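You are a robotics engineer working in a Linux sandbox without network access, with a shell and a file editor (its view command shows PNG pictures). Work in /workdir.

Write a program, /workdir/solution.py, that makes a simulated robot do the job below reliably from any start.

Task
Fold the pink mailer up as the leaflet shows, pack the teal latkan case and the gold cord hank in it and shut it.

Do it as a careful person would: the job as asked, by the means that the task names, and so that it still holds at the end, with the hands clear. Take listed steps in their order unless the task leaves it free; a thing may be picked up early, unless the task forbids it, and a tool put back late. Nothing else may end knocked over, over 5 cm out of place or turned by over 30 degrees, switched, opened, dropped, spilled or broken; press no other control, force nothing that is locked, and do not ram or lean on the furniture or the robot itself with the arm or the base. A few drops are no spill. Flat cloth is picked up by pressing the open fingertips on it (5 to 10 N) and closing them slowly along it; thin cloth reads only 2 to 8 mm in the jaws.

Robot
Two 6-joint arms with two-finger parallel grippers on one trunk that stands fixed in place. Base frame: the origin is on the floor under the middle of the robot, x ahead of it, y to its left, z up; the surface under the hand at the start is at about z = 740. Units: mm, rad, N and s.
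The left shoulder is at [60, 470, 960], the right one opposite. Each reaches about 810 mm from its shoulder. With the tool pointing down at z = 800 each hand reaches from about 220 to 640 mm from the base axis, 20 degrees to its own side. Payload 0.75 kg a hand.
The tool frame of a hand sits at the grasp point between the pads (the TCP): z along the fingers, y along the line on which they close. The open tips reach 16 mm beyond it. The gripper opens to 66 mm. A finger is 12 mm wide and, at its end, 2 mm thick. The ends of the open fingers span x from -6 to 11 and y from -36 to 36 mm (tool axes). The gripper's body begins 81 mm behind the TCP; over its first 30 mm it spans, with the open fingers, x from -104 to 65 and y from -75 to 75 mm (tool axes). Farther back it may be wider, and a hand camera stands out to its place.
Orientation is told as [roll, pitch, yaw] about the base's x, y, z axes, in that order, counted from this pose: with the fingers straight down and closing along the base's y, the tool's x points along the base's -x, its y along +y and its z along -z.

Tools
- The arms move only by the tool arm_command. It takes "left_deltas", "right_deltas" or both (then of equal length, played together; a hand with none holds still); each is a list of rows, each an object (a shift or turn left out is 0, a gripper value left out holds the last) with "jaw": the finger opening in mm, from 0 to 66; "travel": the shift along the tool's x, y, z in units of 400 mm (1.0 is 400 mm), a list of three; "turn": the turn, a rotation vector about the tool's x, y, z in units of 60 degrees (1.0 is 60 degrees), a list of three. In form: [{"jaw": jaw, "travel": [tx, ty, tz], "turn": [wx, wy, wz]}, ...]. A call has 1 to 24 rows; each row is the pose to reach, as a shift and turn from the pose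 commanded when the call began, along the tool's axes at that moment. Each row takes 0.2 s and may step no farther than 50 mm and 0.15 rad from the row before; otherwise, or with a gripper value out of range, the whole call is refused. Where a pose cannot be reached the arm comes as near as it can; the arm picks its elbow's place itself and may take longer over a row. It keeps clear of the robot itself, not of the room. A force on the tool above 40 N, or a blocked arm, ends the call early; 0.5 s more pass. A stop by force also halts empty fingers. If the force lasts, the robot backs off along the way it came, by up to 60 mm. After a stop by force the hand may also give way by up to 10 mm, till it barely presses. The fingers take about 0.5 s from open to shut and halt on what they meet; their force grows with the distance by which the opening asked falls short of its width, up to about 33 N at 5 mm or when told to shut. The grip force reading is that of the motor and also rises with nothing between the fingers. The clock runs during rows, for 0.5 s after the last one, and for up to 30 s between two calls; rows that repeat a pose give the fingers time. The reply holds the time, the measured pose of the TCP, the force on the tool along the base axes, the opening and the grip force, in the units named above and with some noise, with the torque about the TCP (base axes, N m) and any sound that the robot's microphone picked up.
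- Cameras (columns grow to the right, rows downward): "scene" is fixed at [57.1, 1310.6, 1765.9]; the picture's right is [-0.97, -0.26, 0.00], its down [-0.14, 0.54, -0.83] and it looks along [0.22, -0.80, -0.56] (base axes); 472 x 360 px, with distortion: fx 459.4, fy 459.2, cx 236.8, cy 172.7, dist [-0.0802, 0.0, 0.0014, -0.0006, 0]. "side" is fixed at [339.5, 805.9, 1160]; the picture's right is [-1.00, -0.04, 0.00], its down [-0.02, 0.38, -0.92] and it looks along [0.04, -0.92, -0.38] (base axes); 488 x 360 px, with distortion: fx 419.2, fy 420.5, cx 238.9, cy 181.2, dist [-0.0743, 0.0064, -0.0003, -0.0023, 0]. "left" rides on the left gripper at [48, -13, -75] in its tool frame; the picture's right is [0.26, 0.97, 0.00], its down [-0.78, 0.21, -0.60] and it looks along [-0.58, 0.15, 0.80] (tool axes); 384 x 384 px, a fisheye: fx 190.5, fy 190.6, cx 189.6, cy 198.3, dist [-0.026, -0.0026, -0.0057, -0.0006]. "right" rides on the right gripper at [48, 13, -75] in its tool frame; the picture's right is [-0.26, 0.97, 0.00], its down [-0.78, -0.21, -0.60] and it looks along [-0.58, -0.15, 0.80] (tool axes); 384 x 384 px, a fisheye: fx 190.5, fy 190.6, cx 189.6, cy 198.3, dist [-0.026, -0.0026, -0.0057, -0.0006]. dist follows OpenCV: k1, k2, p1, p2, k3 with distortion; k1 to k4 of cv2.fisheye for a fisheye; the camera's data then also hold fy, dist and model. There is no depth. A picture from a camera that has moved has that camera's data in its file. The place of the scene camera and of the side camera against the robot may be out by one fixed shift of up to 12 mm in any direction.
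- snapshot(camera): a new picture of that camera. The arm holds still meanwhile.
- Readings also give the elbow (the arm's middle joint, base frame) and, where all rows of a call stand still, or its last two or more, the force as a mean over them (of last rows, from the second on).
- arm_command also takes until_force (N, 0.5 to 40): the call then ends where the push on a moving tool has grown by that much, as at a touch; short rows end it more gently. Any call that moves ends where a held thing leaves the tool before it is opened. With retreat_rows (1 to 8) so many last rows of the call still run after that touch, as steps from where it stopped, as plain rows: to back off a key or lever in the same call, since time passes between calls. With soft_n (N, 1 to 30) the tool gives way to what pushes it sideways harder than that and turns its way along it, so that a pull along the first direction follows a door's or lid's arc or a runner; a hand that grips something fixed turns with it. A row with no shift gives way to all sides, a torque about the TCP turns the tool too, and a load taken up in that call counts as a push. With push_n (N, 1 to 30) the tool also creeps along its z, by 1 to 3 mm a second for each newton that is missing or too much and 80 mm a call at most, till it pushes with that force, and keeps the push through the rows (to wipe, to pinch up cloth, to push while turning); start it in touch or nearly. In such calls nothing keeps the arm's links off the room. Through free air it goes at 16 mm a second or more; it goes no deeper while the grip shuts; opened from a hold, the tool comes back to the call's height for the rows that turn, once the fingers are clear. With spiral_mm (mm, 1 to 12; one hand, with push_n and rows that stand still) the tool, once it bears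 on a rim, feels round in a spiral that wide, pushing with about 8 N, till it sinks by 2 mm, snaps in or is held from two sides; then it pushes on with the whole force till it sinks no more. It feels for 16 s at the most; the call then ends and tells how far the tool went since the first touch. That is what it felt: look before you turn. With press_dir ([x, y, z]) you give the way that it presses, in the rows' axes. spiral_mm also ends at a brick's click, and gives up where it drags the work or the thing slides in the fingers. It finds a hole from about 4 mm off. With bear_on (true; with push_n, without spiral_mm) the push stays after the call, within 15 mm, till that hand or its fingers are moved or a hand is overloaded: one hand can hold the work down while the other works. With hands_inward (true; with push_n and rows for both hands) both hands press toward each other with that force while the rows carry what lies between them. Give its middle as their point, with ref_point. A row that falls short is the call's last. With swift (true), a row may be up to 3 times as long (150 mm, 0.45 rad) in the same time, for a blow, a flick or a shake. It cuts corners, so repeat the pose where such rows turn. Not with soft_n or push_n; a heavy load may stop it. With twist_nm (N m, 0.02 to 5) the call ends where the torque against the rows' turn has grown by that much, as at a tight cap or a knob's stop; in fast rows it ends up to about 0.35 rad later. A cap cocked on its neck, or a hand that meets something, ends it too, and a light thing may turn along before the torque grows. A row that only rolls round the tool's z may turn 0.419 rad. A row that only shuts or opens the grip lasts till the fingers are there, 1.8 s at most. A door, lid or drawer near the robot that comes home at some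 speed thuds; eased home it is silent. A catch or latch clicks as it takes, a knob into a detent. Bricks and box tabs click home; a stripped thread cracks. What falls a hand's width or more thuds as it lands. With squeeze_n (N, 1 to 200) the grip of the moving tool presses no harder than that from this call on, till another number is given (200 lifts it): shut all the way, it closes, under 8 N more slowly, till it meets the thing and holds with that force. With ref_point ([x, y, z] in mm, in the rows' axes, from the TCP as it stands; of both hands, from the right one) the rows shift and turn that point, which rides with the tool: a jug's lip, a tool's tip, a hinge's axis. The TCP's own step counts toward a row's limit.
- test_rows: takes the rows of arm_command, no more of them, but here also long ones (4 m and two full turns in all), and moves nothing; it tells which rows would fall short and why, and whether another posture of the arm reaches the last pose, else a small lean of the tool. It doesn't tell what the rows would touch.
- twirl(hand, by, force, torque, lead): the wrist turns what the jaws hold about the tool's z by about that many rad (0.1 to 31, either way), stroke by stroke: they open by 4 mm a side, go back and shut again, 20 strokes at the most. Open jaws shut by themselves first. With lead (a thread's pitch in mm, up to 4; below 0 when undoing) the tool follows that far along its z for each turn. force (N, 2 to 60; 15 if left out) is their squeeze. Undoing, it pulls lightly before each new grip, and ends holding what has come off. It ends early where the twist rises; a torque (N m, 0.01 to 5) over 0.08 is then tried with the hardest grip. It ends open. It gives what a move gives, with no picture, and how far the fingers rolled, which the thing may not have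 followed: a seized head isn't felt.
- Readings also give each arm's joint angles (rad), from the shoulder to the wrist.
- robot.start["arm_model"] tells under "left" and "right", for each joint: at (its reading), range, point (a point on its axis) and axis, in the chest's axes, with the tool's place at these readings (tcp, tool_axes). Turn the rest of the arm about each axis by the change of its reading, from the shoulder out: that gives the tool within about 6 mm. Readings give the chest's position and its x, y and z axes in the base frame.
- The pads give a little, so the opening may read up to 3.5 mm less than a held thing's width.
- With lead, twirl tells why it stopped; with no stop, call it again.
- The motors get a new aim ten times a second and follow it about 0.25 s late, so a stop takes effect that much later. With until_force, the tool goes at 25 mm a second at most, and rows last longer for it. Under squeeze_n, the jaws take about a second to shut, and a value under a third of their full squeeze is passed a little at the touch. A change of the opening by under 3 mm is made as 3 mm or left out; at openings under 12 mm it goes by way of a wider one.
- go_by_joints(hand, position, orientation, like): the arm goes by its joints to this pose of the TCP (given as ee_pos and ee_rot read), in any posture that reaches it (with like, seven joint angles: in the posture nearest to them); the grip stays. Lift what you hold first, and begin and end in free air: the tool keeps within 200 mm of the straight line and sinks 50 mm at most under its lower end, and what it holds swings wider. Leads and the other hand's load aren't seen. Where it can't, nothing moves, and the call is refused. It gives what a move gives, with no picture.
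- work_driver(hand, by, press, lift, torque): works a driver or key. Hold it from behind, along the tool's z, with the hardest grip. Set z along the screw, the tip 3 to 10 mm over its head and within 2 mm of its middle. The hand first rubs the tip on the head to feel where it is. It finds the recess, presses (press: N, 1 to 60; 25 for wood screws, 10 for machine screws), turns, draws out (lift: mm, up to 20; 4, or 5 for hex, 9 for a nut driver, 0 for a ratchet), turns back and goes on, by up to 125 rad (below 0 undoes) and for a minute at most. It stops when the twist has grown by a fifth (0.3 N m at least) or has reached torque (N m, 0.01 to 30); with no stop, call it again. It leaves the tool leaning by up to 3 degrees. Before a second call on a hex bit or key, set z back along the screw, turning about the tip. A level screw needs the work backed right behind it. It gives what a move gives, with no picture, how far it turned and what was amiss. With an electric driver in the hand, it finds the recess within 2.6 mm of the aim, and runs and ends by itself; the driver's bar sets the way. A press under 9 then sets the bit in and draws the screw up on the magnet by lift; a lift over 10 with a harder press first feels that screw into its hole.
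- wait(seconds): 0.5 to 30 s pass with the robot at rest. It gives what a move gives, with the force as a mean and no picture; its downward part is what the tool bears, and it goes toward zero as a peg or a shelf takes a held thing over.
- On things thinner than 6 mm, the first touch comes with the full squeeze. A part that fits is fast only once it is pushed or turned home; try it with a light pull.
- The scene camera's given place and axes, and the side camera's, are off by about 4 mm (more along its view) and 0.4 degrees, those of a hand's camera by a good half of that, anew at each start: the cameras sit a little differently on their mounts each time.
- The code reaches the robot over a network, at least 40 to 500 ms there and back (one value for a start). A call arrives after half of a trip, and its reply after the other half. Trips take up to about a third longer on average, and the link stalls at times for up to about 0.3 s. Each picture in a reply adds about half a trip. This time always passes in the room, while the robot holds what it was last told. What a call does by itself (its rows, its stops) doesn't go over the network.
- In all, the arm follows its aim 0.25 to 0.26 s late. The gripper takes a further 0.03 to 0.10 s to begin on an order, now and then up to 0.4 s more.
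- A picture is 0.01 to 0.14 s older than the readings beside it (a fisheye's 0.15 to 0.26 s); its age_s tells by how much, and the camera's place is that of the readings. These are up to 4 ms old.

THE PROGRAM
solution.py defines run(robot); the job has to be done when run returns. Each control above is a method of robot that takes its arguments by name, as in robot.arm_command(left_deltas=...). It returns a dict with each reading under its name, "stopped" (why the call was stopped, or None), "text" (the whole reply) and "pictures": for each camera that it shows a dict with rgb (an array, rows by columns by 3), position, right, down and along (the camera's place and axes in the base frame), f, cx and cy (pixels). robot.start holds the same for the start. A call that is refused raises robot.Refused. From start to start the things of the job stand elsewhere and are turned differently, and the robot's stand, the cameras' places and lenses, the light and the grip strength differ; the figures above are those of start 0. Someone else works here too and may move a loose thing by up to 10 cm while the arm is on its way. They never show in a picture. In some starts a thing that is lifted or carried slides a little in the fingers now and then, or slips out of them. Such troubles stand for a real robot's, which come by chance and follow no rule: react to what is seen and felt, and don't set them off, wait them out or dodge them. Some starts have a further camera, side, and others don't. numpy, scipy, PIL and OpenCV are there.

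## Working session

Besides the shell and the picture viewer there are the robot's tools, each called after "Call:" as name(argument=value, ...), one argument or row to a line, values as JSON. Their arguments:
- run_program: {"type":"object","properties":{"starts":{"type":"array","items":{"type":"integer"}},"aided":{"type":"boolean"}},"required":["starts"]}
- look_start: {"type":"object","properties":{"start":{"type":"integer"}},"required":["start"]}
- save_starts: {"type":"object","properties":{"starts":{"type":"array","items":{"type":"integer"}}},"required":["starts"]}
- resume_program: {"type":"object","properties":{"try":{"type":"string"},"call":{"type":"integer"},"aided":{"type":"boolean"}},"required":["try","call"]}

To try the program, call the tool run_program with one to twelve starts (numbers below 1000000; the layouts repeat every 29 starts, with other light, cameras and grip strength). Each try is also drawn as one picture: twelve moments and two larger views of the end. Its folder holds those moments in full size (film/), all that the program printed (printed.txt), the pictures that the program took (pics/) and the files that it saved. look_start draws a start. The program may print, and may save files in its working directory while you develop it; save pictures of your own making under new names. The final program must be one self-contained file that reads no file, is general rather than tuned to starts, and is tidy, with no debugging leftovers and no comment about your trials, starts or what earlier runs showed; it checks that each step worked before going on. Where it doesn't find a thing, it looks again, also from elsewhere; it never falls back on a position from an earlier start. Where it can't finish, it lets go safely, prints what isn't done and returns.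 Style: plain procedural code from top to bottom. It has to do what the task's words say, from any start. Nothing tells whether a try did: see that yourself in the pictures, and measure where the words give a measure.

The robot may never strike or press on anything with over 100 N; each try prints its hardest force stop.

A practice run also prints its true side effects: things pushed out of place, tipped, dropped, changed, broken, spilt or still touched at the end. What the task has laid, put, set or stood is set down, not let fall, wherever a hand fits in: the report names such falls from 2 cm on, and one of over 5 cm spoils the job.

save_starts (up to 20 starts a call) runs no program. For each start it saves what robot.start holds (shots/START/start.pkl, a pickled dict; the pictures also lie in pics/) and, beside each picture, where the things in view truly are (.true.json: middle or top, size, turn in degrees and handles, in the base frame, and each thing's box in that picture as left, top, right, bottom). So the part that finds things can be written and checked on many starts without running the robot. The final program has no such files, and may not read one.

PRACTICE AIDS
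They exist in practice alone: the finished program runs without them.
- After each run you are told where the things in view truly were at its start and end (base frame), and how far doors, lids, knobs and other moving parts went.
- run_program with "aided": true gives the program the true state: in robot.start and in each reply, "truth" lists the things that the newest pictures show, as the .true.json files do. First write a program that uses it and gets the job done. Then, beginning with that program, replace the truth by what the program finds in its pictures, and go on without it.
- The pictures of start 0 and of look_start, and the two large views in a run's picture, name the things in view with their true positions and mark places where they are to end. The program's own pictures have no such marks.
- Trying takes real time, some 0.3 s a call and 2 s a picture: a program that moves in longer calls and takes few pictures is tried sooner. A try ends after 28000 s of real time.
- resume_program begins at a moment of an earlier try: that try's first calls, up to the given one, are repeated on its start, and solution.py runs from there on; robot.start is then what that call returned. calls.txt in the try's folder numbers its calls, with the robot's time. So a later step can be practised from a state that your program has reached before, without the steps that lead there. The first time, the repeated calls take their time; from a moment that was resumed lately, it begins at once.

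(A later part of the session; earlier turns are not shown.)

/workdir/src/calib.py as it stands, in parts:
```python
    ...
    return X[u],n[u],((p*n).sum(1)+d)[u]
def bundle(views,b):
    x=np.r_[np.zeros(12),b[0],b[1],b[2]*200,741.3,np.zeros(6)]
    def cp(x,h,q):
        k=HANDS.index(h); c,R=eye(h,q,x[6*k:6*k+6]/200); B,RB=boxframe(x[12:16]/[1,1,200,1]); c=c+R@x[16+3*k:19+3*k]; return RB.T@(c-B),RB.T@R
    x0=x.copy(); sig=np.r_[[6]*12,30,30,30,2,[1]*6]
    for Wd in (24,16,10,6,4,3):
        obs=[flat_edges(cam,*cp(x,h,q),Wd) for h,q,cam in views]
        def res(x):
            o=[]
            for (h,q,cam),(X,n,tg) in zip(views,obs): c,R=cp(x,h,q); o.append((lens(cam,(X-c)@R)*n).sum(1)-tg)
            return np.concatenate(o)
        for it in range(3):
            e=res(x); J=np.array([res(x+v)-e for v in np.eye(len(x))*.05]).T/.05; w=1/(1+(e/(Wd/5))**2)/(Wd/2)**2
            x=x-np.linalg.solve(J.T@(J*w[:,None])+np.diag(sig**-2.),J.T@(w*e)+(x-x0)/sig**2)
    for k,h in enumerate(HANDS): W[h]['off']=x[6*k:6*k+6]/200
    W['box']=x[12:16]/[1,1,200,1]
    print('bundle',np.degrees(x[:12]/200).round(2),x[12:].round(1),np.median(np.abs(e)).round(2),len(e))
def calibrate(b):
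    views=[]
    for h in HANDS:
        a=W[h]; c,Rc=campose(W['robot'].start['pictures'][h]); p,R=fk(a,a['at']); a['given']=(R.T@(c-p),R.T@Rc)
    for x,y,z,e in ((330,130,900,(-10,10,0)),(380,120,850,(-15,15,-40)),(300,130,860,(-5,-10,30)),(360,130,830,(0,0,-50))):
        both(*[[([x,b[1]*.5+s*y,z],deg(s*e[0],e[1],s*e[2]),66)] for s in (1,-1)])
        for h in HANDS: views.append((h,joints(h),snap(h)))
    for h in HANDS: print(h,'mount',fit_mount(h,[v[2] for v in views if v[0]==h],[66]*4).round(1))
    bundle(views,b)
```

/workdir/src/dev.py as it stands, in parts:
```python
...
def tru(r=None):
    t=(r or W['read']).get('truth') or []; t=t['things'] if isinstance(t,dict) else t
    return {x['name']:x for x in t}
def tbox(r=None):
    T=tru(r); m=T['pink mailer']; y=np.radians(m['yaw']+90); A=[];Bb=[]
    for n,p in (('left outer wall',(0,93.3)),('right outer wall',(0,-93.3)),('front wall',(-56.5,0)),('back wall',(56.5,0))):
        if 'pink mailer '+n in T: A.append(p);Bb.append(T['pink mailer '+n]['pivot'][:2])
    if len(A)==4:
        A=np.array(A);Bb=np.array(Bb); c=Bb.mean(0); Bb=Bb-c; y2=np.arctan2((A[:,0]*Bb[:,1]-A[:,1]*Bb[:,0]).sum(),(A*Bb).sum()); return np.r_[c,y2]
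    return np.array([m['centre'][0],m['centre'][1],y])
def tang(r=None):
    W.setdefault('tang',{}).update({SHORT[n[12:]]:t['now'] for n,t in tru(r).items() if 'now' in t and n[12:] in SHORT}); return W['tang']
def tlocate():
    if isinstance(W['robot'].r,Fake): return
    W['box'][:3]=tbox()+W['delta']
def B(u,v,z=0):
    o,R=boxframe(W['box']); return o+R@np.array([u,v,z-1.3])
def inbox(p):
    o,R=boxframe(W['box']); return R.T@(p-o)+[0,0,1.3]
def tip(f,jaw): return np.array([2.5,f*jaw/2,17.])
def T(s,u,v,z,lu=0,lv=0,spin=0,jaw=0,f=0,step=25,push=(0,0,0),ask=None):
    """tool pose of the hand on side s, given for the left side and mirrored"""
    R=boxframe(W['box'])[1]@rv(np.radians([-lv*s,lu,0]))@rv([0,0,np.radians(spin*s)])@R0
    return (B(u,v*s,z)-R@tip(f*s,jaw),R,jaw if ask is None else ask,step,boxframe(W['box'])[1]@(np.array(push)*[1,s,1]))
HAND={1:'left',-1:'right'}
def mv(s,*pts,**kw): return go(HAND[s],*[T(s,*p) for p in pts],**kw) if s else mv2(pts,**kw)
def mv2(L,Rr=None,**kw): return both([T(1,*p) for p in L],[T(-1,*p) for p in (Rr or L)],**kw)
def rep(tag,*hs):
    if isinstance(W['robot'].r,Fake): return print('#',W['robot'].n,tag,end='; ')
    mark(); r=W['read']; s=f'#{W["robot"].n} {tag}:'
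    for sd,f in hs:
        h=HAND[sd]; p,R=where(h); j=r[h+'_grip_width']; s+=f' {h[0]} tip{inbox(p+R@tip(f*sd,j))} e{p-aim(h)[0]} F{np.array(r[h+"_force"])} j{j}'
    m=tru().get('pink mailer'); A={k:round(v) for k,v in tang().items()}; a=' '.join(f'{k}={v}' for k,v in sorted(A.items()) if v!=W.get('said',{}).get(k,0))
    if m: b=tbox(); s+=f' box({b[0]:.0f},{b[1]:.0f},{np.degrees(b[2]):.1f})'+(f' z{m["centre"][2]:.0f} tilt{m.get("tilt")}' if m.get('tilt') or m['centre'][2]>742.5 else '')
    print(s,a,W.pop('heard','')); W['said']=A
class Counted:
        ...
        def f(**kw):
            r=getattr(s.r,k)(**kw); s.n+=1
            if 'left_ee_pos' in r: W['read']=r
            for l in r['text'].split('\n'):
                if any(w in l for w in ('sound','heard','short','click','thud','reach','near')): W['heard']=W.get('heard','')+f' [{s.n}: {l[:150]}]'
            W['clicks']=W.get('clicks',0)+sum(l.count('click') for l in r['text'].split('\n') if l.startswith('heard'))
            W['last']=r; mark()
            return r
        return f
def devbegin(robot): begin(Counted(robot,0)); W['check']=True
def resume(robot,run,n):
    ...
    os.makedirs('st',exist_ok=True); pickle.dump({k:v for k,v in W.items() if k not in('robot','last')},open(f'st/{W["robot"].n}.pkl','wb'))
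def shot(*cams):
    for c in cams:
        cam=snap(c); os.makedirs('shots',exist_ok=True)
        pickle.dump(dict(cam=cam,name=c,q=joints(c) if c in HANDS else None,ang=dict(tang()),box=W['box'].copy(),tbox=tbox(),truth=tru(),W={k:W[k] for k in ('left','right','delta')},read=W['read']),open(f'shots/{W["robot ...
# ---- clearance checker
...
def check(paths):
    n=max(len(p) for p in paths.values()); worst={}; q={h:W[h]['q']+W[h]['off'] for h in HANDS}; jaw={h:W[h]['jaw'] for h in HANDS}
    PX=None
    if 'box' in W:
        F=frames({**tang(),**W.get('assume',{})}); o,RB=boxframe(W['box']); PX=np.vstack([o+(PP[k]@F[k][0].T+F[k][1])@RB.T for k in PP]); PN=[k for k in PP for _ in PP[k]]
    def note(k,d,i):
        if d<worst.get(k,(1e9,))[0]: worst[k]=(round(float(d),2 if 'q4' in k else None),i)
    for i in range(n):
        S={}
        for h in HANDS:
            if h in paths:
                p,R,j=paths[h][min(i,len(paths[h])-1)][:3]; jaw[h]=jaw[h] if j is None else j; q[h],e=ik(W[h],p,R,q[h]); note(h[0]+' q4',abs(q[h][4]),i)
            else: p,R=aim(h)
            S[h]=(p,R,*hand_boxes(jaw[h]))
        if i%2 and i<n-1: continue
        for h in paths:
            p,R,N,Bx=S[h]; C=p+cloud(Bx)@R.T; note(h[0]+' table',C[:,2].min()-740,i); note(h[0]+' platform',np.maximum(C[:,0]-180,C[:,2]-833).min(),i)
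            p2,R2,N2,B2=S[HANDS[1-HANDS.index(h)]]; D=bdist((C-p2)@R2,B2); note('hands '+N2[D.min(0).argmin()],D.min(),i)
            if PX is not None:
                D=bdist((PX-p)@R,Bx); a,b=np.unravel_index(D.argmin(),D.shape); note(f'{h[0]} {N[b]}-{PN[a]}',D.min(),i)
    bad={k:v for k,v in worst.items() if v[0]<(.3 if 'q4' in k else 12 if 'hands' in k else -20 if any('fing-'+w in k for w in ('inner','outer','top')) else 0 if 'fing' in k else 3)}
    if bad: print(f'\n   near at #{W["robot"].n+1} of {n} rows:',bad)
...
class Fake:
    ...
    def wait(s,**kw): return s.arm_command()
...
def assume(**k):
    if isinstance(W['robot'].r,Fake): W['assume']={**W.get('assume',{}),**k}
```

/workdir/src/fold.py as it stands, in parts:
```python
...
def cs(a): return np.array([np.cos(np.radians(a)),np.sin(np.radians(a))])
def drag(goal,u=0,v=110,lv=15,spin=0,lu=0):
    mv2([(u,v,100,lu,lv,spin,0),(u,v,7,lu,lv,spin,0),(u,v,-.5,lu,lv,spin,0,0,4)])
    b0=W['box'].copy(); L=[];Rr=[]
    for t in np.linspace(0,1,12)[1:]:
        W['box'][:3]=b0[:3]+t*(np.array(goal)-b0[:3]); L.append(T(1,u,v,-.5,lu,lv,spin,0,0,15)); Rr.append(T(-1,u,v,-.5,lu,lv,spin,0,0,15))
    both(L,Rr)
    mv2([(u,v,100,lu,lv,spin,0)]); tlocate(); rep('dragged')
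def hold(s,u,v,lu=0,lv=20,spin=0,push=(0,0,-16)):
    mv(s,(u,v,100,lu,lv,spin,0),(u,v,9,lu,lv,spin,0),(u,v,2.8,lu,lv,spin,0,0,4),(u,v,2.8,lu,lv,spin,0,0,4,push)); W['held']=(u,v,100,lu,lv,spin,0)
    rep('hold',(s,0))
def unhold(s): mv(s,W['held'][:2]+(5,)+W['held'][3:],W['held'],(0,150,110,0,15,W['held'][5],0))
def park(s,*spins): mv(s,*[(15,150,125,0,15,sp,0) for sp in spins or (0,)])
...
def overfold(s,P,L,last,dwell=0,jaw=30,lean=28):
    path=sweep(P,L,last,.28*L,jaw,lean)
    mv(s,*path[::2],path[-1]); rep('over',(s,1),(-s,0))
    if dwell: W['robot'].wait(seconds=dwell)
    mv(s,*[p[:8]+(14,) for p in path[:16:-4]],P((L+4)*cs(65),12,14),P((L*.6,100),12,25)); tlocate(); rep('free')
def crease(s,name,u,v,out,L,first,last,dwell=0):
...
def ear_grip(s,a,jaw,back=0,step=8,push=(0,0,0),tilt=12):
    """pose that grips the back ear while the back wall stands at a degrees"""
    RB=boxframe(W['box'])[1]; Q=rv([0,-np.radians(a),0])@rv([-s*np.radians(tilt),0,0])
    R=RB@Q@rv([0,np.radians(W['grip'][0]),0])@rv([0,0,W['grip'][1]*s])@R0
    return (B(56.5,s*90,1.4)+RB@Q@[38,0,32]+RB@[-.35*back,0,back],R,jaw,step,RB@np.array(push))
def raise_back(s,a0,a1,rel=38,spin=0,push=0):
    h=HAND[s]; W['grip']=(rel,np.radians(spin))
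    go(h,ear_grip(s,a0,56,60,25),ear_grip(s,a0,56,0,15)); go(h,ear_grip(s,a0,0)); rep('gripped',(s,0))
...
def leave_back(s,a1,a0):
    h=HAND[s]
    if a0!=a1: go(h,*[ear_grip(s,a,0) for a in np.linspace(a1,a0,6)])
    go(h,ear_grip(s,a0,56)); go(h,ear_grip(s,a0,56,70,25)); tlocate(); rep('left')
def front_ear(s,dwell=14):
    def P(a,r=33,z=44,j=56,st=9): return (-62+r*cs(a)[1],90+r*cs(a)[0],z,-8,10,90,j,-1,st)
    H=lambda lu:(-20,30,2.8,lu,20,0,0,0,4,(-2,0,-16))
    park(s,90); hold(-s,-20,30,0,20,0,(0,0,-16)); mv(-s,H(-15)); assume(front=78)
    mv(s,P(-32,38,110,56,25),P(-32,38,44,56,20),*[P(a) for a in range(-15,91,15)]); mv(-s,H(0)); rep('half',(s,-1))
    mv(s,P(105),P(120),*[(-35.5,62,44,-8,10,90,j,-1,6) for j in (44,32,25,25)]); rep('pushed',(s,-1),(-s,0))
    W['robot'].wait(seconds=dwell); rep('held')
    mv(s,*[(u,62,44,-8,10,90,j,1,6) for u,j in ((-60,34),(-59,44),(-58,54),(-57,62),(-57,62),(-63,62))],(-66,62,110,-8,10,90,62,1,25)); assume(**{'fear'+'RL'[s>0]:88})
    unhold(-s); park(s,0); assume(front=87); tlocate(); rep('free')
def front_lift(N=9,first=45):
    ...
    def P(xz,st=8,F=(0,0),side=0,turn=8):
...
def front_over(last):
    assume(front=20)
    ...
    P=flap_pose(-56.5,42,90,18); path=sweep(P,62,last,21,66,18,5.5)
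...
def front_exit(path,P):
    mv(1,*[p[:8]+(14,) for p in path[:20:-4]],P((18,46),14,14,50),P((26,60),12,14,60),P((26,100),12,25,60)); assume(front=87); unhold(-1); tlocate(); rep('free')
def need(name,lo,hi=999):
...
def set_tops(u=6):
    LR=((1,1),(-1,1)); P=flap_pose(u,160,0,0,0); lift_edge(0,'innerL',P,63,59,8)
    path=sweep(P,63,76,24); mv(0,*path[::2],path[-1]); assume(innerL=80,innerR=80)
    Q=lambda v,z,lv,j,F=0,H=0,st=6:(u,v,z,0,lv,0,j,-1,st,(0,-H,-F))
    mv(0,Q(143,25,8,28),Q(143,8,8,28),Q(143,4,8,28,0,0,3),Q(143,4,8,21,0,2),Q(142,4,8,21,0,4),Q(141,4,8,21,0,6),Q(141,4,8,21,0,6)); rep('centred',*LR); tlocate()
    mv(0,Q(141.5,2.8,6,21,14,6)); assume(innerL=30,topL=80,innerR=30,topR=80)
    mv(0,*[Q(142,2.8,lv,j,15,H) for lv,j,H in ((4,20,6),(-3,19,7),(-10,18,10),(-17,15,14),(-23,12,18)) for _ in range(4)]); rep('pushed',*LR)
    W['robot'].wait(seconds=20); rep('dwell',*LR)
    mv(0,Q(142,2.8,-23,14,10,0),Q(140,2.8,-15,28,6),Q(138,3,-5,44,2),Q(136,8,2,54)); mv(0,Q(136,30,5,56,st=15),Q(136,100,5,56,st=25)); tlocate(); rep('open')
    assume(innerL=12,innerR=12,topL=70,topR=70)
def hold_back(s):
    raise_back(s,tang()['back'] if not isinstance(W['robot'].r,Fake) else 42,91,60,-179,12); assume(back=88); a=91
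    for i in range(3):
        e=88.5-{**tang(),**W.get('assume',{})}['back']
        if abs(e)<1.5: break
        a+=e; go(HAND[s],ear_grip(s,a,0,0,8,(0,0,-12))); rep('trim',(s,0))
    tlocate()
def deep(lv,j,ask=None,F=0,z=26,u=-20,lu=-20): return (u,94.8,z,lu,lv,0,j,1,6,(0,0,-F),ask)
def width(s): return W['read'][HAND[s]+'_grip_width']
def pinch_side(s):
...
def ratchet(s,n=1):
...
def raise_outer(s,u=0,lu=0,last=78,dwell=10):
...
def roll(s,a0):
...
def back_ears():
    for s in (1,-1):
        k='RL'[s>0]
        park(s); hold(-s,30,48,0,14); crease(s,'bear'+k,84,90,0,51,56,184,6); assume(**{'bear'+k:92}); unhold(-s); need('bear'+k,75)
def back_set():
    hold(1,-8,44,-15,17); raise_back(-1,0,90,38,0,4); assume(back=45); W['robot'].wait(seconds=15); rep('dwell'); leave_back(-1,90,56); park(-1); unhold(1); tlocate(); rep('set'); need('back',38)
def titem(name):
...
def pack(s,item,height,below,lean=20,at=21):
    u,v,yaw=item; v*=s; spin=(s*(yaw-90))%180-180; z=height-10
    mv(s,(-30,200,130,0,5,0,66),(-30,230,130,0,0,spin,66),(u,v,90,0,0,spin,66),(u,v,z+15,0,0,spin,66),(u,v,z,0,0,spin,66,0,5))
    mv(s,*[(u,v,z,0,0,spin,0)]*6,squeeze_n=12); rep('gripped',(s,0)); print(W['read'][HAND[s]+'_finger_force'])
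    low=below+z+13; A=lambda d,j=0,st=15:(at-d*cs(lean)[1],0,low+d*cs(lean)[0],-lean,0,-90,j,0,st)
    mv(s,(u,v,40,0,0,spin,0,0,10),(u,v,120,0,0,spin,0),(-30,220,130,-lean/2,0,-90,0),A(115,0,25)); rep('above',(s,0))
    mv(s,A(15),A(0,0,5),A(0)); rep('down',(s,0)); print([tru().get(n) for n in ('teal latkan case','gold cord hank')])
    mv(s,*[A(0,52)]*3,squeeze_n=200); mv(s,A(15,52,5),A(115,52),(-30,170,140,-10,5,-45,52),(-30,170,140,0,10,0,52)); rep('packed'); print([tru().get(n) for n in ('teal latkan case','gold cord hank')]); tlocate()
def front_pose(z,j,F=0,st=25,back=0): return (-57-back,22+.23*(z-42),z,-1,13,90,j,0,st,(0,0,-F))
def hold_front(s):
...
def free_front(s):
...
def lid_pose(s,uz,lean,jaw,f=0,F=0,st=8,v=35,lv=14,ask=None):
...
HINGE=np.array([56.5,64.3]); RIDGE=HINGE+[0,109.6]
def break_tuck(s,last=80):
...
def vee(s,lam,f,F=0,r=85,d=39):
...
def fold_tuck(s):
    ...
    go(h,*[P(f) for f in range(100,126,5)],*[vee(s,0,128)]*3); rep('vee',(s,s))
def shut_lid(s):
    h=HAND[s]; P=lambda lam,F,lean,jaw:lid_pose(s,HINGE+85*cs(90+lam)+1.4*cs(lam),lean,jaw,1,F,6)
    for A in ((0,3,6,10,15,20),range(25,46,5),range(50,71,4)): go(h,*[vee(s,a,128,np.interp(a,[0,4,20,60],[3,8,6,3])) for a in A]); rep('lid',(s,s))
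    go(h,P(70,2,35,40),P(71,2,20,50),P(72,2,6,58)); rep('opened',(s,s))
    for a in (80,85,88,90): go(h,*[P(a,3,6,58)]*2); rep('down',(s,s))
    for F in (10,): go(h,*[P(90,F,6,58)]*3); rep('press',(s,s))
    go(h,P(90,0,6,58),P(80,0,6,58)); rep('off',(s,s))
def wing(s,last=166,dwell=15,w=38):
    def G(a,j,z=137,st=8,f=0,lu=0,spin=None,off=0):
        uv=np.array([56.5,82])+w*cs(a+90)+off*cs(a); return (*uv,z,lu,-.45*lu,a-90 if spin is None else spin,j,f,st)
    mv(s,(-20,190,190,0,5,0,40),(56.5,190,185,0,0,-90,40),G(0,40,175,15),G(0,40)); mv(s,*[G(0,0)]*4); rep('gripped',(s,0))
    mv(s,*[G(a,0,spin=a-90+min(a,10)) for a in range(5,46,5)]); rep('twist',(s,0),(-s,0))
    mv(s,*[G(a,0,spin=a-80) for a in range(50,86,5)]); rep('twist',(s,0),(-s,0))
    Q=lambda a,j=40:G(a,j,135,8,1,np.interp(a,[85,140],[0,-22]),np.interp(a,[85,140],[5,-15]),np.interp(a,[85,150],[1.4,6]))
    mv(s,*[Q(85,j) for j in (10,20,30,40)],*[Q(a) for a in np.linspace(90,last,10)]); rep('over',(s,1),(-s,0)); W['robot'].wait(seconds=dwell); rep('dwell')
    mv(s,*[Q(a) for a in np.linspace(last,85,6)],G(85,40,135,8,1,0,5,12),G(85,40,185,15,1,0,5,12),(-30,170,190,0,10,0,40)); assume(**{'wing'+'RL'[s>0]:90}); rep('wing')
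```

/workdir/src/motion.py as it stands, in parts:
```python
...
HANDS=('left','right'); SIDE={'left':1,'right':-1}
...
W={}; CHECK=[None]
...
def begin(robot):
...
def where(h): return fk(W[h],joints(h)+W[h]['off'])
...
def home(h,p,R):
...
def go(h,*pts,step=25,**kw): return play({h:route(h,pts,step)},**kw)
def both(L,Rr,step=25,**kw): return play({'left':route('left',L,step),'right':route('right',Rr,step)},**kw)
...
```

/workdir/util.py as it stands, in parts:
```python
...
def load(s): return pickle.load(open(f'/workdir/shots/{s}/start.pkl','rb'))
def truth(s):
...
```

```bash
cd /workdir && cp -r src src_087 && python3 - <<'E'
import re
s=open('src/dev.py').read()
s=s.replace('''    W['box'][:3]=tbox()+W['delta']
''','''    shot(*HANDS); W['box'][:3]=tbox()+W['delta']
''')
s=s.replace('''def devbegin(robot): begin(Counted(robot,0)); W['check']=True''','''def tolog():
    import sys; sys.stdout=open('log.txt','w',buffering=1)
def say(*a):
    import sys; print(*a); print(*a,file=sys.__stdout__)
def devbegin(robot): W.clear(); begin(Counted(robot,0)); W['check']=True''')
s=s.replace('''def shot(*cams):
    for c in cams:''','''def shot(*cams):
    import inspect; tag='/'.join(f.function for f in inspect.stack()[1:5] if f.function not in ('tlocate','look','run','job','<module>'))
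    for c in cams:''').replace("pickle.dump(dict(cam=cam,name=c,","pickle.dump(dict(cam=cam,name=c,tag=tag,")
open('src/dev.py','w').write(s)
s=open('src/fold.py').read()
a=s.index('def drag('); b=s.index('def hold(')
s=s[:a]+'''def can(h,p,R):
    a=W[h]; q,e=ik(a,p,R,a['q']+a['off']); q=q-a['off']
    return e<1e-3 and (q>a['rng'][:,0]+.05).all() and (q<a['rng'][:,1]-.05).all() and q[2]>.45 and abs(q[4])>.3
def look(z=130,lu=0):
    mv(0,(-70,140,z,lu,15,-30,66)); tlocate()
def drag(goal,u=0,v=110,lv=15,spin=0,lu=0):
    b0=W['box'].copy(); P={}
    for s in (1,-1):
        P[s]=next(p for p in [(u,v,lu,lv),(u,140,lu-8,lv+5),(u,190,lu-12,lv+8),(u-30,195,lu-20,lv+12)] if can(HAND[s],*T(s,p[0],p[1],100,p[2],p[3])[:2]) and can(HAND[s],*T(s,p[0],p[1],-10,p[2],p[3])[:2]))
    Q=lambda s,z,st=25:(*P[s][:2],z,*P[s][2:],spin,0,0,st)
    mv2(*[[Q(s,100),Q(s,7),Q(s,-.5,4)] for s in (1,-1)]); L=[];Rr=[]
    for t in np.linspace(0,1,12)[1:]:
        W['box'][:3]=b0[:3]+t*(np.array(goal)-b0[:3]); L.append(T(1,*Q(1,-.5,15))); Rr.append(T(-1,*Q(-1,-.5,15)))
    both(L,Rr); rep('pulled',(1,0),(-1,0))
    mv2(*[[Q(s,100)] for s in (1,-1)]); look(); rep('dragged')
'''+s[b:]
s=s.replace("assume(**{'bear'+k:92}); unhold(-s); need","assume(**{'bear'+k:92}); unhold(-s); look(); need")
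s=s.replace("park(-1); unhold(1); tlocate(); rep('set')","park(-1); unhold(1); look(); rep('set')")
s=s.replace("assume(front=87); unhold(-1); tlocate()","assume(front=87); unhold(-1); park(1,0); look()")
s=s.replace("park(s,0); assume(front=87); tlocate()","park(s,0); assume(front=87); look()")
s=s.replace("Q(136,100,5,56,st=25)); tlocate()","Q(136,100,5,56,st=25)); look()")
s=s.replace("P((L*.6,100),12,25)); tlocate(); rep('free')","P((L*.6,100),12,25)); rep('free')")
s=s.replace("go(h,ear_grip(s,a0,56,70,25)); tlocate(); rep('left')","go(h,ear_grip(s,a0,56,70,25)); rep('left')")
s=s.replace("""    raise_back(s,tang()['back'] if not isinstance(W['robot'].r,Fake) else 42,91,60,-179,12); assume(back=88); a=91
    for i in range(3):
""","""    raise_back(s,tang()['back'] if not isinstance(W['robot'].r,Fake) else 42,91,60,-179,12); assume(back=88); a=91
    for i in range(3):
        tlocate()
""").replace("rep('trim',(s,0))\n    tlocate()\n","rep('trim',(s,0))\n")
s=s.replace("""def shut_lid(s):""","""def shut_lid0(s):""")
s+='''
def shut_lid(s):
    h=HAND[s]; P=lambda lam,F,lean,jaw:lid_pose(s,HINGE+r*cs(90+lam)+1.4*cs(lam),lean,jaw,1,F,6); r=85
    for A in ((0,3,6,10,15,20),range(25,46,5)): go(h,*[vee(s,a,128,np.interp(a,[0,4,20,60],[3,8,6,3])) for a in A]); rep('lid',(s,s))
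    tlocate(); lam=tang().get('lid',0) if not isinstance(W['robot'].r,Fake) else 45
    p,R=where(h); t=inbox(p+R@tip(1,width(s)))[::2]-HINGE; r=np.hypot(*t); a0=np.degrees(np.arctan2(-t[0],t[1]))+1; print('lam',lam,'r',r,'a0',a0)
    d=124-r
    go(h,*[vee(s,a,128,4,r,d) if 0 else P(a,4,a-26,W[h]['jaw']) for a in np.linspace(a0,70,8)]); rep('lid',(s,s))
    go(h,P(70,2,35,40),P(71,2,20,50),P(72,2,6,58)); rep('opened',(s,s))
    for a in (80,85,88,90): go(h,*[P(a,3,6,58)]*2); rep('down',(s,s))
    for F in (10,): go(h,*[P(90,F,6,58)]*3); rep('press',(s,s))
    go(h,P(90,0,6,58),P(80,0,6,58)); rep('off',(s,s))
    mv(s,(-20,35,130,0,10,-90,58),(-20,200,160,0,10,-45,58))
def grab(s,item,height):
    u,v,yaw=item; v*=s; spin=(s*(yaw-90)+110)%180-110; z=height-10
    mv(s,(u-20,v,130,0,0,spin,66)); shot(HAND[s]); mv(s,(u,v,90,0,0,spin,66),(u,v,z+15,0,0,spin,66),(u,v,z,0,0,spin,66,0,5))
    mv(s,*[(u,v,z,0,0,spin,0)]*6,squeeze_n=12); rep('gripped',(s,0)); return u,v,z,spin
def clear_item(s,name,height,length):
    t=tru()[name]; a=np.radians(t['yaw']); x,y=t['centre'][:2]
    if abs(y)-23*abs(np.sin(a))-length/2*abs(np.cos(a))>268: return
    b=W['box'].copy(); W['box'][:3]=W['delta']+[350,0,0]
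    u,v,z,spin=grab(s,(x-350,y,t['yaw']),height); u1=np.clip(u,-10,60); v1=max(v,320)
    mv(s,(u,v,z+9,0,0,spin,0,0,5),(u1,v1,z+9,0,0,spin,0,0,15),(u1,v1,z+9,0,0,0,0),(u1,v1,z,0,0,0,0,0,4)); rep('moved',(s,0))
    mv(s,*[(u1,v1,z,0,0,0,66)]*3,squeeze_n=200); mv(s,(u1,v1,130,0,0,0,66)); W['box']=b; print(tru().get(name))
def side_walls():
    park(1); hold(-1,12,34,0,18,0,(0,-2,-15)); raise_outer(1); unhold(-1); need('outerL',25); assume(outerL=43); look()
    park(-1,0,-90,-179); hold_back(-1); roll(1,44); pinch_side(1); ratchet(1)
    mv(1,*[deep(-4,10,9.5,0,28)]*3,deep(3,10,9.5,0,28)); mv(1,*[deep(3,10,0,0,28)]*4,deep(3,10,0,8,28)); rep('holding',(1,1)); need('topL',60,100); need('innerL',85)
    leave_back(-1,91,91); park(-1,-179,-90,0); mv(-1,(-70,140,130,0,15,-30,66)); tlocate(); rep('parked',(1,1))
    raise_outer(-1); need('outerR',25); roll(-1,44); pinch_side(-1); ratchet(-1,2)
    mv(-1,*[deep(-3,10,9.5,0,28)]*3,deep(3,30,30,0,28)); rep('open',(-1,1))
    ratchet(1); mv(1,*[deep(-3,10,9.5,0,28)]*3,deep(3,30,30,0,28)); rep('open',(1,1))
    mv(0,deep(5,30,30,0,60,-32),(-40,110,130,-15,10,0,30)); look(150,-10); rep('up'); need('topL',77); need('topR',77)
CASE,HANK='teal latkan case','gold cord hank'
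def opening(robot):
    devbegin(robot); b=tbox(); W['truth0']=tru()
    for h in HANDS: home(h,[350,SIDE[h]*200,900],R0)
    calibrate(b); W['delta']=W['box'][:3]-tbox(); rep('cal'); print(W['delta'])
    for s,n,H,L in ((1,CASE,18,125),(-1,HANK,15,100)):
        both(*[[([330,k*290,930],R0,66)] for k in (1,-1)]); shot(HAND[s]); clear_item(s,n,H,L)
    both(*[[([330,k*200+b[1]*.5,900],R0,66)] for k in (1,-1)]); tlocate()
    drag([300,5,0]); calibrate(W['box'].copy(),False); W['delta']=W['box'][:3]-tbox(); rep('cal'); print(W['delta'])
def pack_both():
    for s,n,H,below in ((1,CASE,18,2.8),(-1,HANK,15,20.8)):
        mv(s,(-30,300,170,0,0,0,66)); shot(HAND[s]); pack(s,titem(n),H,below); look(150,-10)
def closing():
    for s in (1,-1):
        hold_front(-s); tlocate(); wing(s); free_front(-s); look(190,-15); need('wing'+'RL'[s>0],70)
    break_tuck(1); need('tuck',25); mv(-1,(-70,140,190,-15,15,-30,66)); fold_tuck(1); shut_lid(1); look(); W['robot'].wait(seconds=10); rep('end'); need('lid',88)
def job(robot):
    opening(robot); back_ears(); back_set()
    drag([374,3,0],-5,105,12,0,-5)
    park(1,0,90); front_lift(); need('front',8); front_over(140); need('front',80)
    front_ear(1); need('fearL',70); need('front',80); front_ear(-1); need('front',80)
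    drag([348,8,0],0,120,15,0,0); set_tops(); need('topL',45); need('topR',45)
    side_walls(); pack_both(); closing()
def guarded(f,*a):
    import traceback,time; t=time.time(); tolog()
    try: f(*a); say('DONE',W['robot'].n,W.get('clicks'),round(time.time()-t))
    except BaseException as e:
        print(traceback.format_exc()); say('FAILED',W['robot'].n,repr(e)[:150],[x.name for x in traceback.extract_tb(e.__traceback__)][1:5],round(time.time()-t))
'''
s=s.replace("""    u,v,yaw=item; v*=s; spin=(s*(yaw-90))%180-180; z=height-10
    mv(s,(-30,200,130,0,5,0,66),(-30,230,130,0,0,spin,66),(u,v,90,0,0,spin,66),(u,v,z+15,0,0,spin,66),(u,v,z,0,0,spin,66,0,5))
    mv(s,*[(u,v,z,0,0,spin,0)]*6,squeeze_n=12); rep('gripped',(s,0)); print(W['read'][HAND[s]+'_finger_force'])
""","""    u,v,z,spin=grab(s,item,height)
""").replace("print([tru().get(n) for n in ('teal latkan case','gold cord hank')]); tlocate()","print([tru().get(n) for n in ('teal latkan case','gold cord hank')])")
open('src/fold.py','w').write(s)
s=open('src/calib.py').read()
s=s.replace("def calibrate(b):","def calibrate(b,first=True):").replace("    for h in HANDS:\n        a=W[h]; c,Rc","    for h in HANDS*first:\n        a=W[h]; c,Rc")
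s=s.replace("x=np.r_[np.zeros(12),b[0]","x=np.r_[W['left']['off']*200,W['right']['off']*200,b[0]").replace("x0=x.copy();","x0=x.copy(); x0[:12]=0;")
s=s.replace("    bundle(views,b)","    import pickle; pickle.dump((views,b,{h:W[h] for h in HANDS}),open(f'cal{int(first)}.pkl','wb')); bundle(views,b)")
open('src/calib.py','w').write(s)
E
cat > solution.py <<'E'
import sys; sys.path.insert(0,'/workdir/src')
from fold import *
def run(robot): guarded(job,robot)
E
python3 - <<'E'
import sys; sys.path.insert(0,'/workdir/src'); sys.path.insert(0,'/workdir')
from fold import *
from util import load,truth
for st in range(29):
    S=load(st)
    class R: start=S; Refused=Exception
    begin(R); m=truth(st)['pink mailer']; W['box']=np.array([*m['centre'][:2],np.radians(m['yaw']+90),741.3]); o=[]
    for s in (1,-1):
        h=HAND[s]; W[h]['q']=ik(W[h],np.array([350,s*200,900.]),R0,W[h]['q'])[0]
        u,v,lu,lv=0,110,0,15
        o.append([i for i,p in enumerate([(u,v,lu,lv),(u,140,lu-8,lv+5),(u,190,lu-12,lv+8),(u-30,195,lu-20,lv+12)]) if can(h,*T(s,p[0],p[1],100,p[2],p[3])[:2]) and can(h,*T(s,p[0],p[1],-10,p[2],p[3])[:2])])
    print(st,o,end='; ')
E
```

```text
0 [[0, 1, 2], [0]]; 1 [[0, 1, 2, 3], [0]]; 2 [[0, 1, 2, 3], []]; 3 [[0, 1, 2, 3], []]; 4 [[0, 1, 2, 3], [0, 1, 2]]; 5 [[0, 1, 2, 3], [0]]; 6 [[0], [0, 1, 2, 3]]; 7 [[0, 1, 2, 3], [0]]; 8 [[], [0, 1, 2, 3]]; 9 [[0, 1, 2, 3], [0, 1, 2, 3]]; 10 [[0], [0]]; 11 [[0], [0]]; 12 [[0, 1, 2, 3], [0, 1]]; 13 [[0, 1, 2], [0]]; 14 [[0, 1], [0]]; 15 [[], [0, 1, 2, 3]]; 16 [[0, 1], []]; 17 [[0], [0, 1, 2, 3]]; 18 [[0], [0]]; 19 [[0], [0, 1, 2, 3]]; 20 [[], [0, 1, 2]]; 21 [[0, 1, 2, 3], [0, 1, 2, 3]]; 22 [[0], [0]]; 23 [[0, 1, 2, 3], [0, 1, 2, 3]]; 24 [[0, 1, 2, 3], [0]]; 25 [[0], [0, 1]]; 26 [[0], [0, 1, 2, 3]]; 27 [[0, 1, 2, 3], []];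 28 [[0], [0, 1, 2, 3]]; 
```

```bash
cd /workdir && python3 - <<'E'
s=open('src/fold.py').read()
a=s.index("    b0=W['box'].copy(); P={}"); b=s.index("    Q=lambda s,z,st=25")
s=s[:a]+'''    b0=W['box'].copy(); P={s:spot(s,goal,u,v,lu,lv) for s in (1,-1)}
'''+s[b:]
s=s.replace("def drag(","""def spot(s,goal,u,v,lu,lv):
    b0=W['box'].copy()
    for p in [(u,v,lu,lv),(u,v,0,5),(30,v,0,0),(u,145,-8,lv+5),(u,190,-12,lv+8),(-30,195,-20,lv+12)]:
        ok=True
        for b in (goal,b0[:3]):
            W['box'][:3]=b; ok=ok and all(can(HAND[s],*T(s,p[0],p[1],z,p[2],p[3])[:2]) for z in (-10,100))
        if ok: return p
def drag(""")
open('src/fold.py','w').write(s)
E
python3 - <<'E'
import sys; sys.path.insert(0,'/workdir/src'); sys.path.insert(0,'/workdir')
from fold import *
from util import load,truth
for st in range(29):
    S=load(st)
    class R: start=S; Refused=Exception
    begin(R); m=truth(st)['pink mailer']; W['box']=np.array([*m['centre'][:2],np.radians(m['yaw']+90),741.3]); o=[]
    for s in (1,-1):
        h=HAND[s]; W[h]['q']=ik(W[h],np.array([350,s*200,900.]),R0,W[h]['q'])[0]
        o.append(spot(s,[300,5,0],0,110,0,15))
    if o!=[(0,110,0,15)]*2: print(st,o,end='; ')
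E
```

```text
2 [(0, 110, 0, 15), (0, 110, 0, 5)]; 3 [(0, 110, 0, 15), (0, 110, 0, 5)]; 8 [(0, 110, 0, 5), (0, 110, 0, 15)]; 15 [(0, 110, 0, 5), (0, 110, 0, 15)]; 16 [(0, 110, 0, 15), (0, 110, 0, 5)]; 20 [(0, 110, 0, 5), (0, 110, 0, 15)]; 27 [(0, 110, 0, 15), (0, 110, 0, 5)]; 
```

Call:
run_program(
  starts=[18,21,5],
  aided=true,
)

```text
start 18: the program ran to its end; ended at 173 s after 77 calls; force stops 0; side effects: order box is still touched; picture: runs/088_start18/film.png
truly, at the start (base frame, mm): pink mailer middle [314.0, 49.0, 741.0], turned -91.0 degrees; teal latkan case middle [396.0, 345.0, 749.0], turned 25.0 degrees; pink mailer inside top [318.0, 49.0, 743.0], turned -91.0 degrees; gold cord hank middle [410.0, -287.0, 748.0], turned -156.0 degrees; pink mailer left back ear middle [404.0, 162.0, 741.0], turned to 0.0 degrees (shut 90.0, open 0.0); pink mailer left outer wall middle [317.0, 174.0, 741.0], turned to -0.0 degrees (shut 90.0, open 0.0); pink mailer left wall top middle [318.0, 209.0, 741.0], turned to 0.0 degrees (shut 90.0, open 0.0); pink mailer left inner wall middle [319.0, 243.0, 741.0], turned to 0.0 degrees (shut 90.0, open 0.0); pink mailer left lid wing middle [492.0, 150.0, 741.0], turned to 0.0 degrees (shut 90.0, open 0.0); pink mailer back wall middle [402.0, 47.0, 741.0], turned to -0.0 degrees (shut 90.0, open 0.0); pink mailer left front ear middle [231.0, 166.0, 741.0], turned to -0.0 degrees (shut 90.0, open 0.0); pink mailer lid middle [489.0, 45.0, 741.0], turned to -0.0 degrees (shut 90.0, open 0.0); pink mailer right outer wall middle [311.0, -76.0, 741.0], turned to -0.0 degrees (shut 90.0, open 0.0); pink mailer right wall top middle [310.0, -111.0, 741.0], turned to 0.0 degrees (shut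 90.0, open 0.0); pink mailer right front ear middle [225.0, -64.0, 741.0], turned to -0.0 degrees (shut 90.0, open 0.0); pink mailer right inner wall middle [309.0, -145.0, 741.0], turned to 0.0 degrees (shut 90.0, open 0.0)
truly, at the end (base frame, mm): pink mailer middle [318.0, 11.0, 741.0], turned -90.0 degrees; teal latkan case middle [396.0, 345.0, 749.0], turned 25.0 degrees; pink mailer inside top [322.0, 11.0, 743.0], turned -90.0 degrees; gold cord hank middle [406.0, -320.0, 748.0], turned -90.0 degrees; pink mailer left outer wall middle [318.0, 136.0, 742.0], turned to 0.0 degrees (shut 90.0, open 0.0); pink mailer front wall middle [231.0, 11.0, 742.0], turned to 0.0 degrees (shut 90.0, open 0.0); pink mailer left front ear middle [232.0, 126.0, 742.0], turned to 0.0 degrees (shut 90.0, open 0.0); pink mailer left back ear middle [405.0, 102.0, 767.0], turned to 89.3 degrees (shut 90.0, open 0.0); pink mailer left wall top middle [318.0, 171.0, 742.0], turned to 0.0 degrees (shut 90.0, open 0.0); pink mailer back wall middle [406.0, 11.0, 741.0], turned to -0.0 degrees (shut 90.0, open 0.0); pink mailer left inner wall middle [318.0, 206.0, 742.0], turned to -0.0 degrees (shut 90.0, open 0.0); pink mailer right front ear middle [232.0, -104.0, 742.0], turned to 0.0 degrees (shut 90.0, open 0.0); pink mailer right outer wall middle [318.0, -114.0, 742.0], turned to 0.0 degrees (shut 90.0, open 0.0); pink mailer right wall top middle [318.0, -148.0, 742.0], turned to 0.0 degrees (shut 90.0, open 0.0); pink mailer right inner wall middle [318.0, -183.0, 742.0], turned to -0.0 degrees (shut 90.0, open 0.0); pink mailer right back ear middle [405.0, -80.0, 766.0], turned to 85.5 degrees (shut 90.0, open 0.0)
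truly, parts that move: pink mailer left back ear turns from 90 (shut) to 0 (open) degrees: 0 at the start, 0 to 172 on the way, 89.3 at the end; pink mailer left outer wall turns from 90 (shut) to 0 (open) degrees: -0 at the start, -0 to -0 on the way, 0 at the end; pink mailer left wall top turns from 90 (shut) to 0 (open) degrees: 0 at the start, 0 to 0 on the way, 0 at the end; pink mailer left inner wall turns from 90 (shut) to 0 (open) degrees: 0 at the start, 0 to 0 on the way, -0 at the end; pink mailer left lid wing turns from 90 (shut) to 0 (open) degrees: 0 at the start, 0 to 0.1 on the way, 0.1 at the end; pink mailer back wall turns from 90 (shut) to 0 (open) degrees: -0 at the start, -0 to -0 on the way, -0 at the end; pink mailer left front ear turns from 90 (shut) to 0 (open) degrees: -0 at the start, -0 to -0 on the way, 0 at the end; pink mailer lid turns from 90 (shut) to 0 (open) degrees: -0 at the start, -0 to -0 on the way, 0 at the end
FAILED 77 RuntimeError('right cannot reach [407. -81. 774.] [0.6 1.2 0.6 0.6 1.8 0.5] 1.626558893500866e-09') ['job', 'back_set', 'raise_back', 'go'] 162

start 21: the program ran to its end; ended at 73 s after 49 calls; force stops 1, the hardest at 40 N; side effects: none; picture: runs/088_start21/film.png
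truly, at the start (base frame, mm): pink mailer middle [292.0, -138.0, 741.0], turned -67.0 degrees; teal latkan case middle [387.0, 219.0, 749.0], turned 153.0 degrees; pink mailer inside top [296.0, -137.0, 743.0], turned -67.0 degrees; gold cord hank middle [421.0, -425.0, 748.0], turned -1.0 degrees; pink mailer left back ear middle [327.0, 1.0, 741.0], turned to 0.0 degrees (shut 90.0, open 0.0); pink mailer left outer wall middle [243.0, -23.0, 741.0], turned to -0.0 degrees (shut 90.0, open 0.0); pink mailer left wall top middle [230.0, 9.0, 741.0], turned to 0.0 degrees (shut 90.0, open 0.0); pink mailer left inner wall middle [216.0, 40.0, 741.0], turned to 0.0 degrees (shut 90.0, open 0.0); pink mailer back wall middle [373.0, -104.0, 741.0], turned to -0.0 degrees (shut 90.0, open 0.0); pink mailer left lid wing middle [412.0, 27.0, 741.0], turned to 0.0 degrees (shut 90.0, open 0.0); pink mailer left front ear middle [167.0, -66.0, 741.0], turned to -0.0 degrees (shut 90.0, open 0.0); pink mailer right inner wall middle [368.0, -317.0, 741.0], turned to 0.0 degrees (shut 90.0, open 0.0); pink mailer right wall top middle [354.0, -286.0, 741.0], turned to 0.0 degrees (shut 90.0, open 0.0); pink mailer lid middle [453.0, -71.0, 741.0], turned to -0.0 degrees (shut 90.0, open 0.0); pink mailer front wall middle [211.0, -173.0, 741.0], turned to 0.0 degrees (shut 90.0, open 0.0); pink mailer right outer wall middle [341.0, -254.0, 741.0], turned to -0.0 degrees (shut 90.0, open 0.0)
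truly, at the end (base frame, mm): pink mailer middle [297.0, -35.0, 742.0], turned -86.0 degrees; teal latkan case middle [385.0, 318.0, 749.0], turned 89.0 degrees; pink mailer inside top [301.0, -35.0, 743.0], turned -86.0 degrees; gold cord hank middle [421.0, -425.0, 748.0], turned -1.0 degrees; pink mailer left back ear middle [375.0, 86.0, 742.0], turned to 0.9 degrees (shut 90.0, open 0.0); pink mailer back wall middle [385.0, -29.0, 742.0], turned to 0.0 degrees (shut 90.0, open 0.0); pink mailer right outer wall middle [307.0, -160.0, 742.0], turned to 0.0 degrees (shut 90.0, open 0.0); pink mailer left outer wall middle [288.0, 89.0, 742.0], turned to 0.1 degrees (shut 90.0, open 0.0); pink mailer right back ear middle [392.0, -144.0, 742.0], turned to 0.0 degrees (shut 90.0, open 0.0); pink mailer left wall top middle [285.0, 124.0, 742.0], turned to 0.2 degrees (shut 90.0, open 0.0); pink mailer left lid wing middle [464.0, 82.0, 742.0], turned to 0.0 degrees (shut 90.0, open 0.0); pink mailer left inner wall middle [283.0, 158.0, 742.0], turned to 0.0 degrees (shut 90.0, open 0.0); pink mailer right wall top middle [309.0, -195.0, 742.0], turned to 0.1 degrees (shut 90.0, open 0.0); pink mailer front wall middle [210.0, -42.0, 742.0], turned to 0.1 degrees (shut 90.0, open 0.0); pink mailer right front ear middle [220.0, -157.0, 742.0], turned to 0.0 degrees (shut 90.0, open 0.0); pink mailer right inner wall middle [312.0, -229.0, 742.0], turned to -0.0 degrees (shut 90.0, open 0.0)
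truly, parts that move: pink mailer left back ear turns from 90 (shut) to 0 (open) degrees: 0 at the start, 0 to 0.9 on the way, 0.9 at the end; pink mailer left outer wall turns from 90 (shut) to 0 (open) degrees: -0 at the start, -0 to 0.1 on the way, 0.1 at the end; pink mailer left wall top turns from 90 (shut) to 0 (open) degrees: 0 at the start, 0 to 0.2 on the way, 0.2 at the end; pink mailer left inner wall turns from 90 (shut) to 0 (open) degrees: 0 at the start, 0 to 0 on the way, 0 at the end; pink mailer back wall turns from 90 (shut) to 0 (open) degrees: -0 at the start, -0 to -0 on the way, 0 at the end; pink mailer left lid wing turns from 90 (shut) to 0 (open) degrees: 0 at the start, 0 to 0 on the way, 0 at the end; pink mailer left front ear turns from 90 (shut) to 0 (open) degrees: -0 at the start, -0 to 0.1 on the way, 0.1 at the end; pink mailer right inner wall turns from 90 (shut) to 0 (open) degrees: 0 at the start, 0 to 0 on the way, -0 at the end
FAILED 49 Stopped('stopped in row 16 (right hand): the force on the tool passed its limit at 40 N (the readings are from after the stop); the commanded pose is  ['job', 'back_ears', 'crease', 'lift_edge'] 66

start 5: the program ran to its end; ended at 332 s after 137 calls; force stops 0; side effects: order box is still touched; picture: runs/088_start5/film.png
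truly, at the start (base frame, mm): pink mailer middle [389.0, -73.0, 741.0], turned -121.0 degrees; teal latkan case middle [433.0, 301.0, 749.0], turned -83.0 degrees; pink mailer inside top [393.0, -75.0, 743.0], turned -121.0 degrees; gold cord hank middle [448.0, -388.0, 748.0], turned 42.0 degrees; pink mailer right lid wing middle [485.0, -254.0, 741.0], turned to 0.0 degrees (shut 90.0, open 0.0); pink mailer right back ear middle [404.0, -216.0, 741.0], turned to 0.0 degrees (shut 90.0, open 0.0); pink mailer left front ear middle [374.0, 70.0, 741.0], turned to -0.0 degrees (shut 90.0, open 0.0); pink mailer front wall middle [314.0, -28.0, 741.0], turned to 0.0 degrees (shut 90.0, open 0.0); pink mailer left outer wall middle [454.0, 34.0, 741.0], turned to -0.0 degrees (shut 90.0, open 0.0); pink mailer tuck flap middle [610.0, -206.0, 741.0], turned to -0.0 degrees (shut 90.0, open 0.0); pink mailer lid middle [539.0, -163.0, 741.0], turned to -0.0 degrees (shut 90.0, open 0.0); pink mailer left wall top middle [472.0, 64.0, 741.0], turned to 0.0 degrees (shut 90.0, open 0.0); pink mailer left inner wall middle [489.0, 93.0, 741.0], turned to 0.0 degrees (shut 90.0, open 0.0); pink mailer right inner wall middle [289.0, -240.0, 741.0], turned to 0.0 degrees (shut 90.0, open 0.0); pink mailer right wall top middle [307.0, -210.0, 741.0], turned to 0.0 degrees (shut 90.0, open 0.0); pink mailer right outer wall middle [325.0, -180.0, 741.0], turned to -0.0 degrees (shut 90.0, open 0.0)
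truly, at the end (base frame, mm): pink mailer middle [387.0, -14.0, 741.0], turned -105.0 degrees; teal latkan case middle [433.0, 301.0, 749.0], turned -83.0 degrees; pink mailer inside top [391.0, -15.0, 743.0], turned -105.0 degrees; gold cord hank middle [448.0, -388.0, 748.0], turned 42.0 degrees; pink mailer front wall middle [328.0, 2.0, 772.0], turned to 80.8 degrees (shut 90.0, open 0.0); pink mailer left front ear middle [376.0, 83.0, 775.0], turned to 88.4 degrees (shut 90.0, open 0.0); pink mailer left outer wall middle [420.0, 107.0, 742.0], turned to 0.0 degrees (shut 90.0, open 0.0); pink mailer left back ear middle [472.0, 59.0, 780.0], turned to 83.7 degrees (shut 90.0, open 0.0); pink mailer back wall middle [465.0, -35.0, 762.0], turned to 41.3 degrees (shut 90.0, open 0.0); pink mailer left wall top middle [429.0, 140.0, 742.0], turned to 0.0 degrees (shut 90.0, open 0.0); pink mailer right back ear middle [424.0, -120.0, 780.0], turned to 82.9 degrees (shut 90.0, open 0.0); pink mailer right wall top middle [346.0, -168.0, 742.0], turned to 0.0 degrees (shut 90.0, open 0.0); pink mailer right front ear middle [298.0, -109.0, 771.0], turned to -1.2 degrees (shut 90.0, open 0.0); pink mailer right outer wall middle [355.0, -134.0, 742.0], turned to 0.0 degrees (shut 90.0, open 0.0); pink mailer right inner wall middle [337.0, -201.0, 742.0], turned to -0.0 degrees (shut 90.0, open 0.0); pink mailer right lid wing middle [501.0, -154.0, 819.0], turned to 0.0 degrees (shut 90.0, open 0.0)
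truly, parts that move: pink mailer right lid wing turns from 90 (shut) to 0 (open) degrees: 0 at the start, 0 to 0 on the way, 0 at the end; pink mailer right back ear turns from 90 (shut) to 0 (open) degrees: 0 at the start, 0 to 172 on the way, 82.9 at the end; pink mailer left front ear turns from 90 (shut) to 0 (open) degrees: -0 at the start, -2.6 to 148.5 on the way, 88.4 at the end; pink mailer front wall turns from 90 (shut) to 0 (open) degrees: 0 at the start, 0 to 135.8 on the way, 80.8 at the end; pink mailer left outer wall turns from 90 (shut) to 0 (open) degrees: -0 at the start, -0 to 0.1 on the way, 0 at the end; pink mailer tuck flap turns from 90 (shut) to 0 (open) degrees: -0 at the start, -0 to -0 on the way, -0 at the end; pink mailer lid turns from 90 (shut) to 0 (open) degrees: -0 at the start, -1.4 to -0 on the way, -0.8 at the end; pink mailer left wall top turns from 90 (shut) to 0 (open) degrees: 0 at the start, 0 to 0.1 on the way, 0 at the end
FAILED 137 RuntimeError('right cannot reach [ 248. -106.  830.] [ 1.1  0.3  2.  -0.1  0.7  3. ] 3.727924028377553e-07') ['job', 'front_ear', 'mv', 'go'] 336
```

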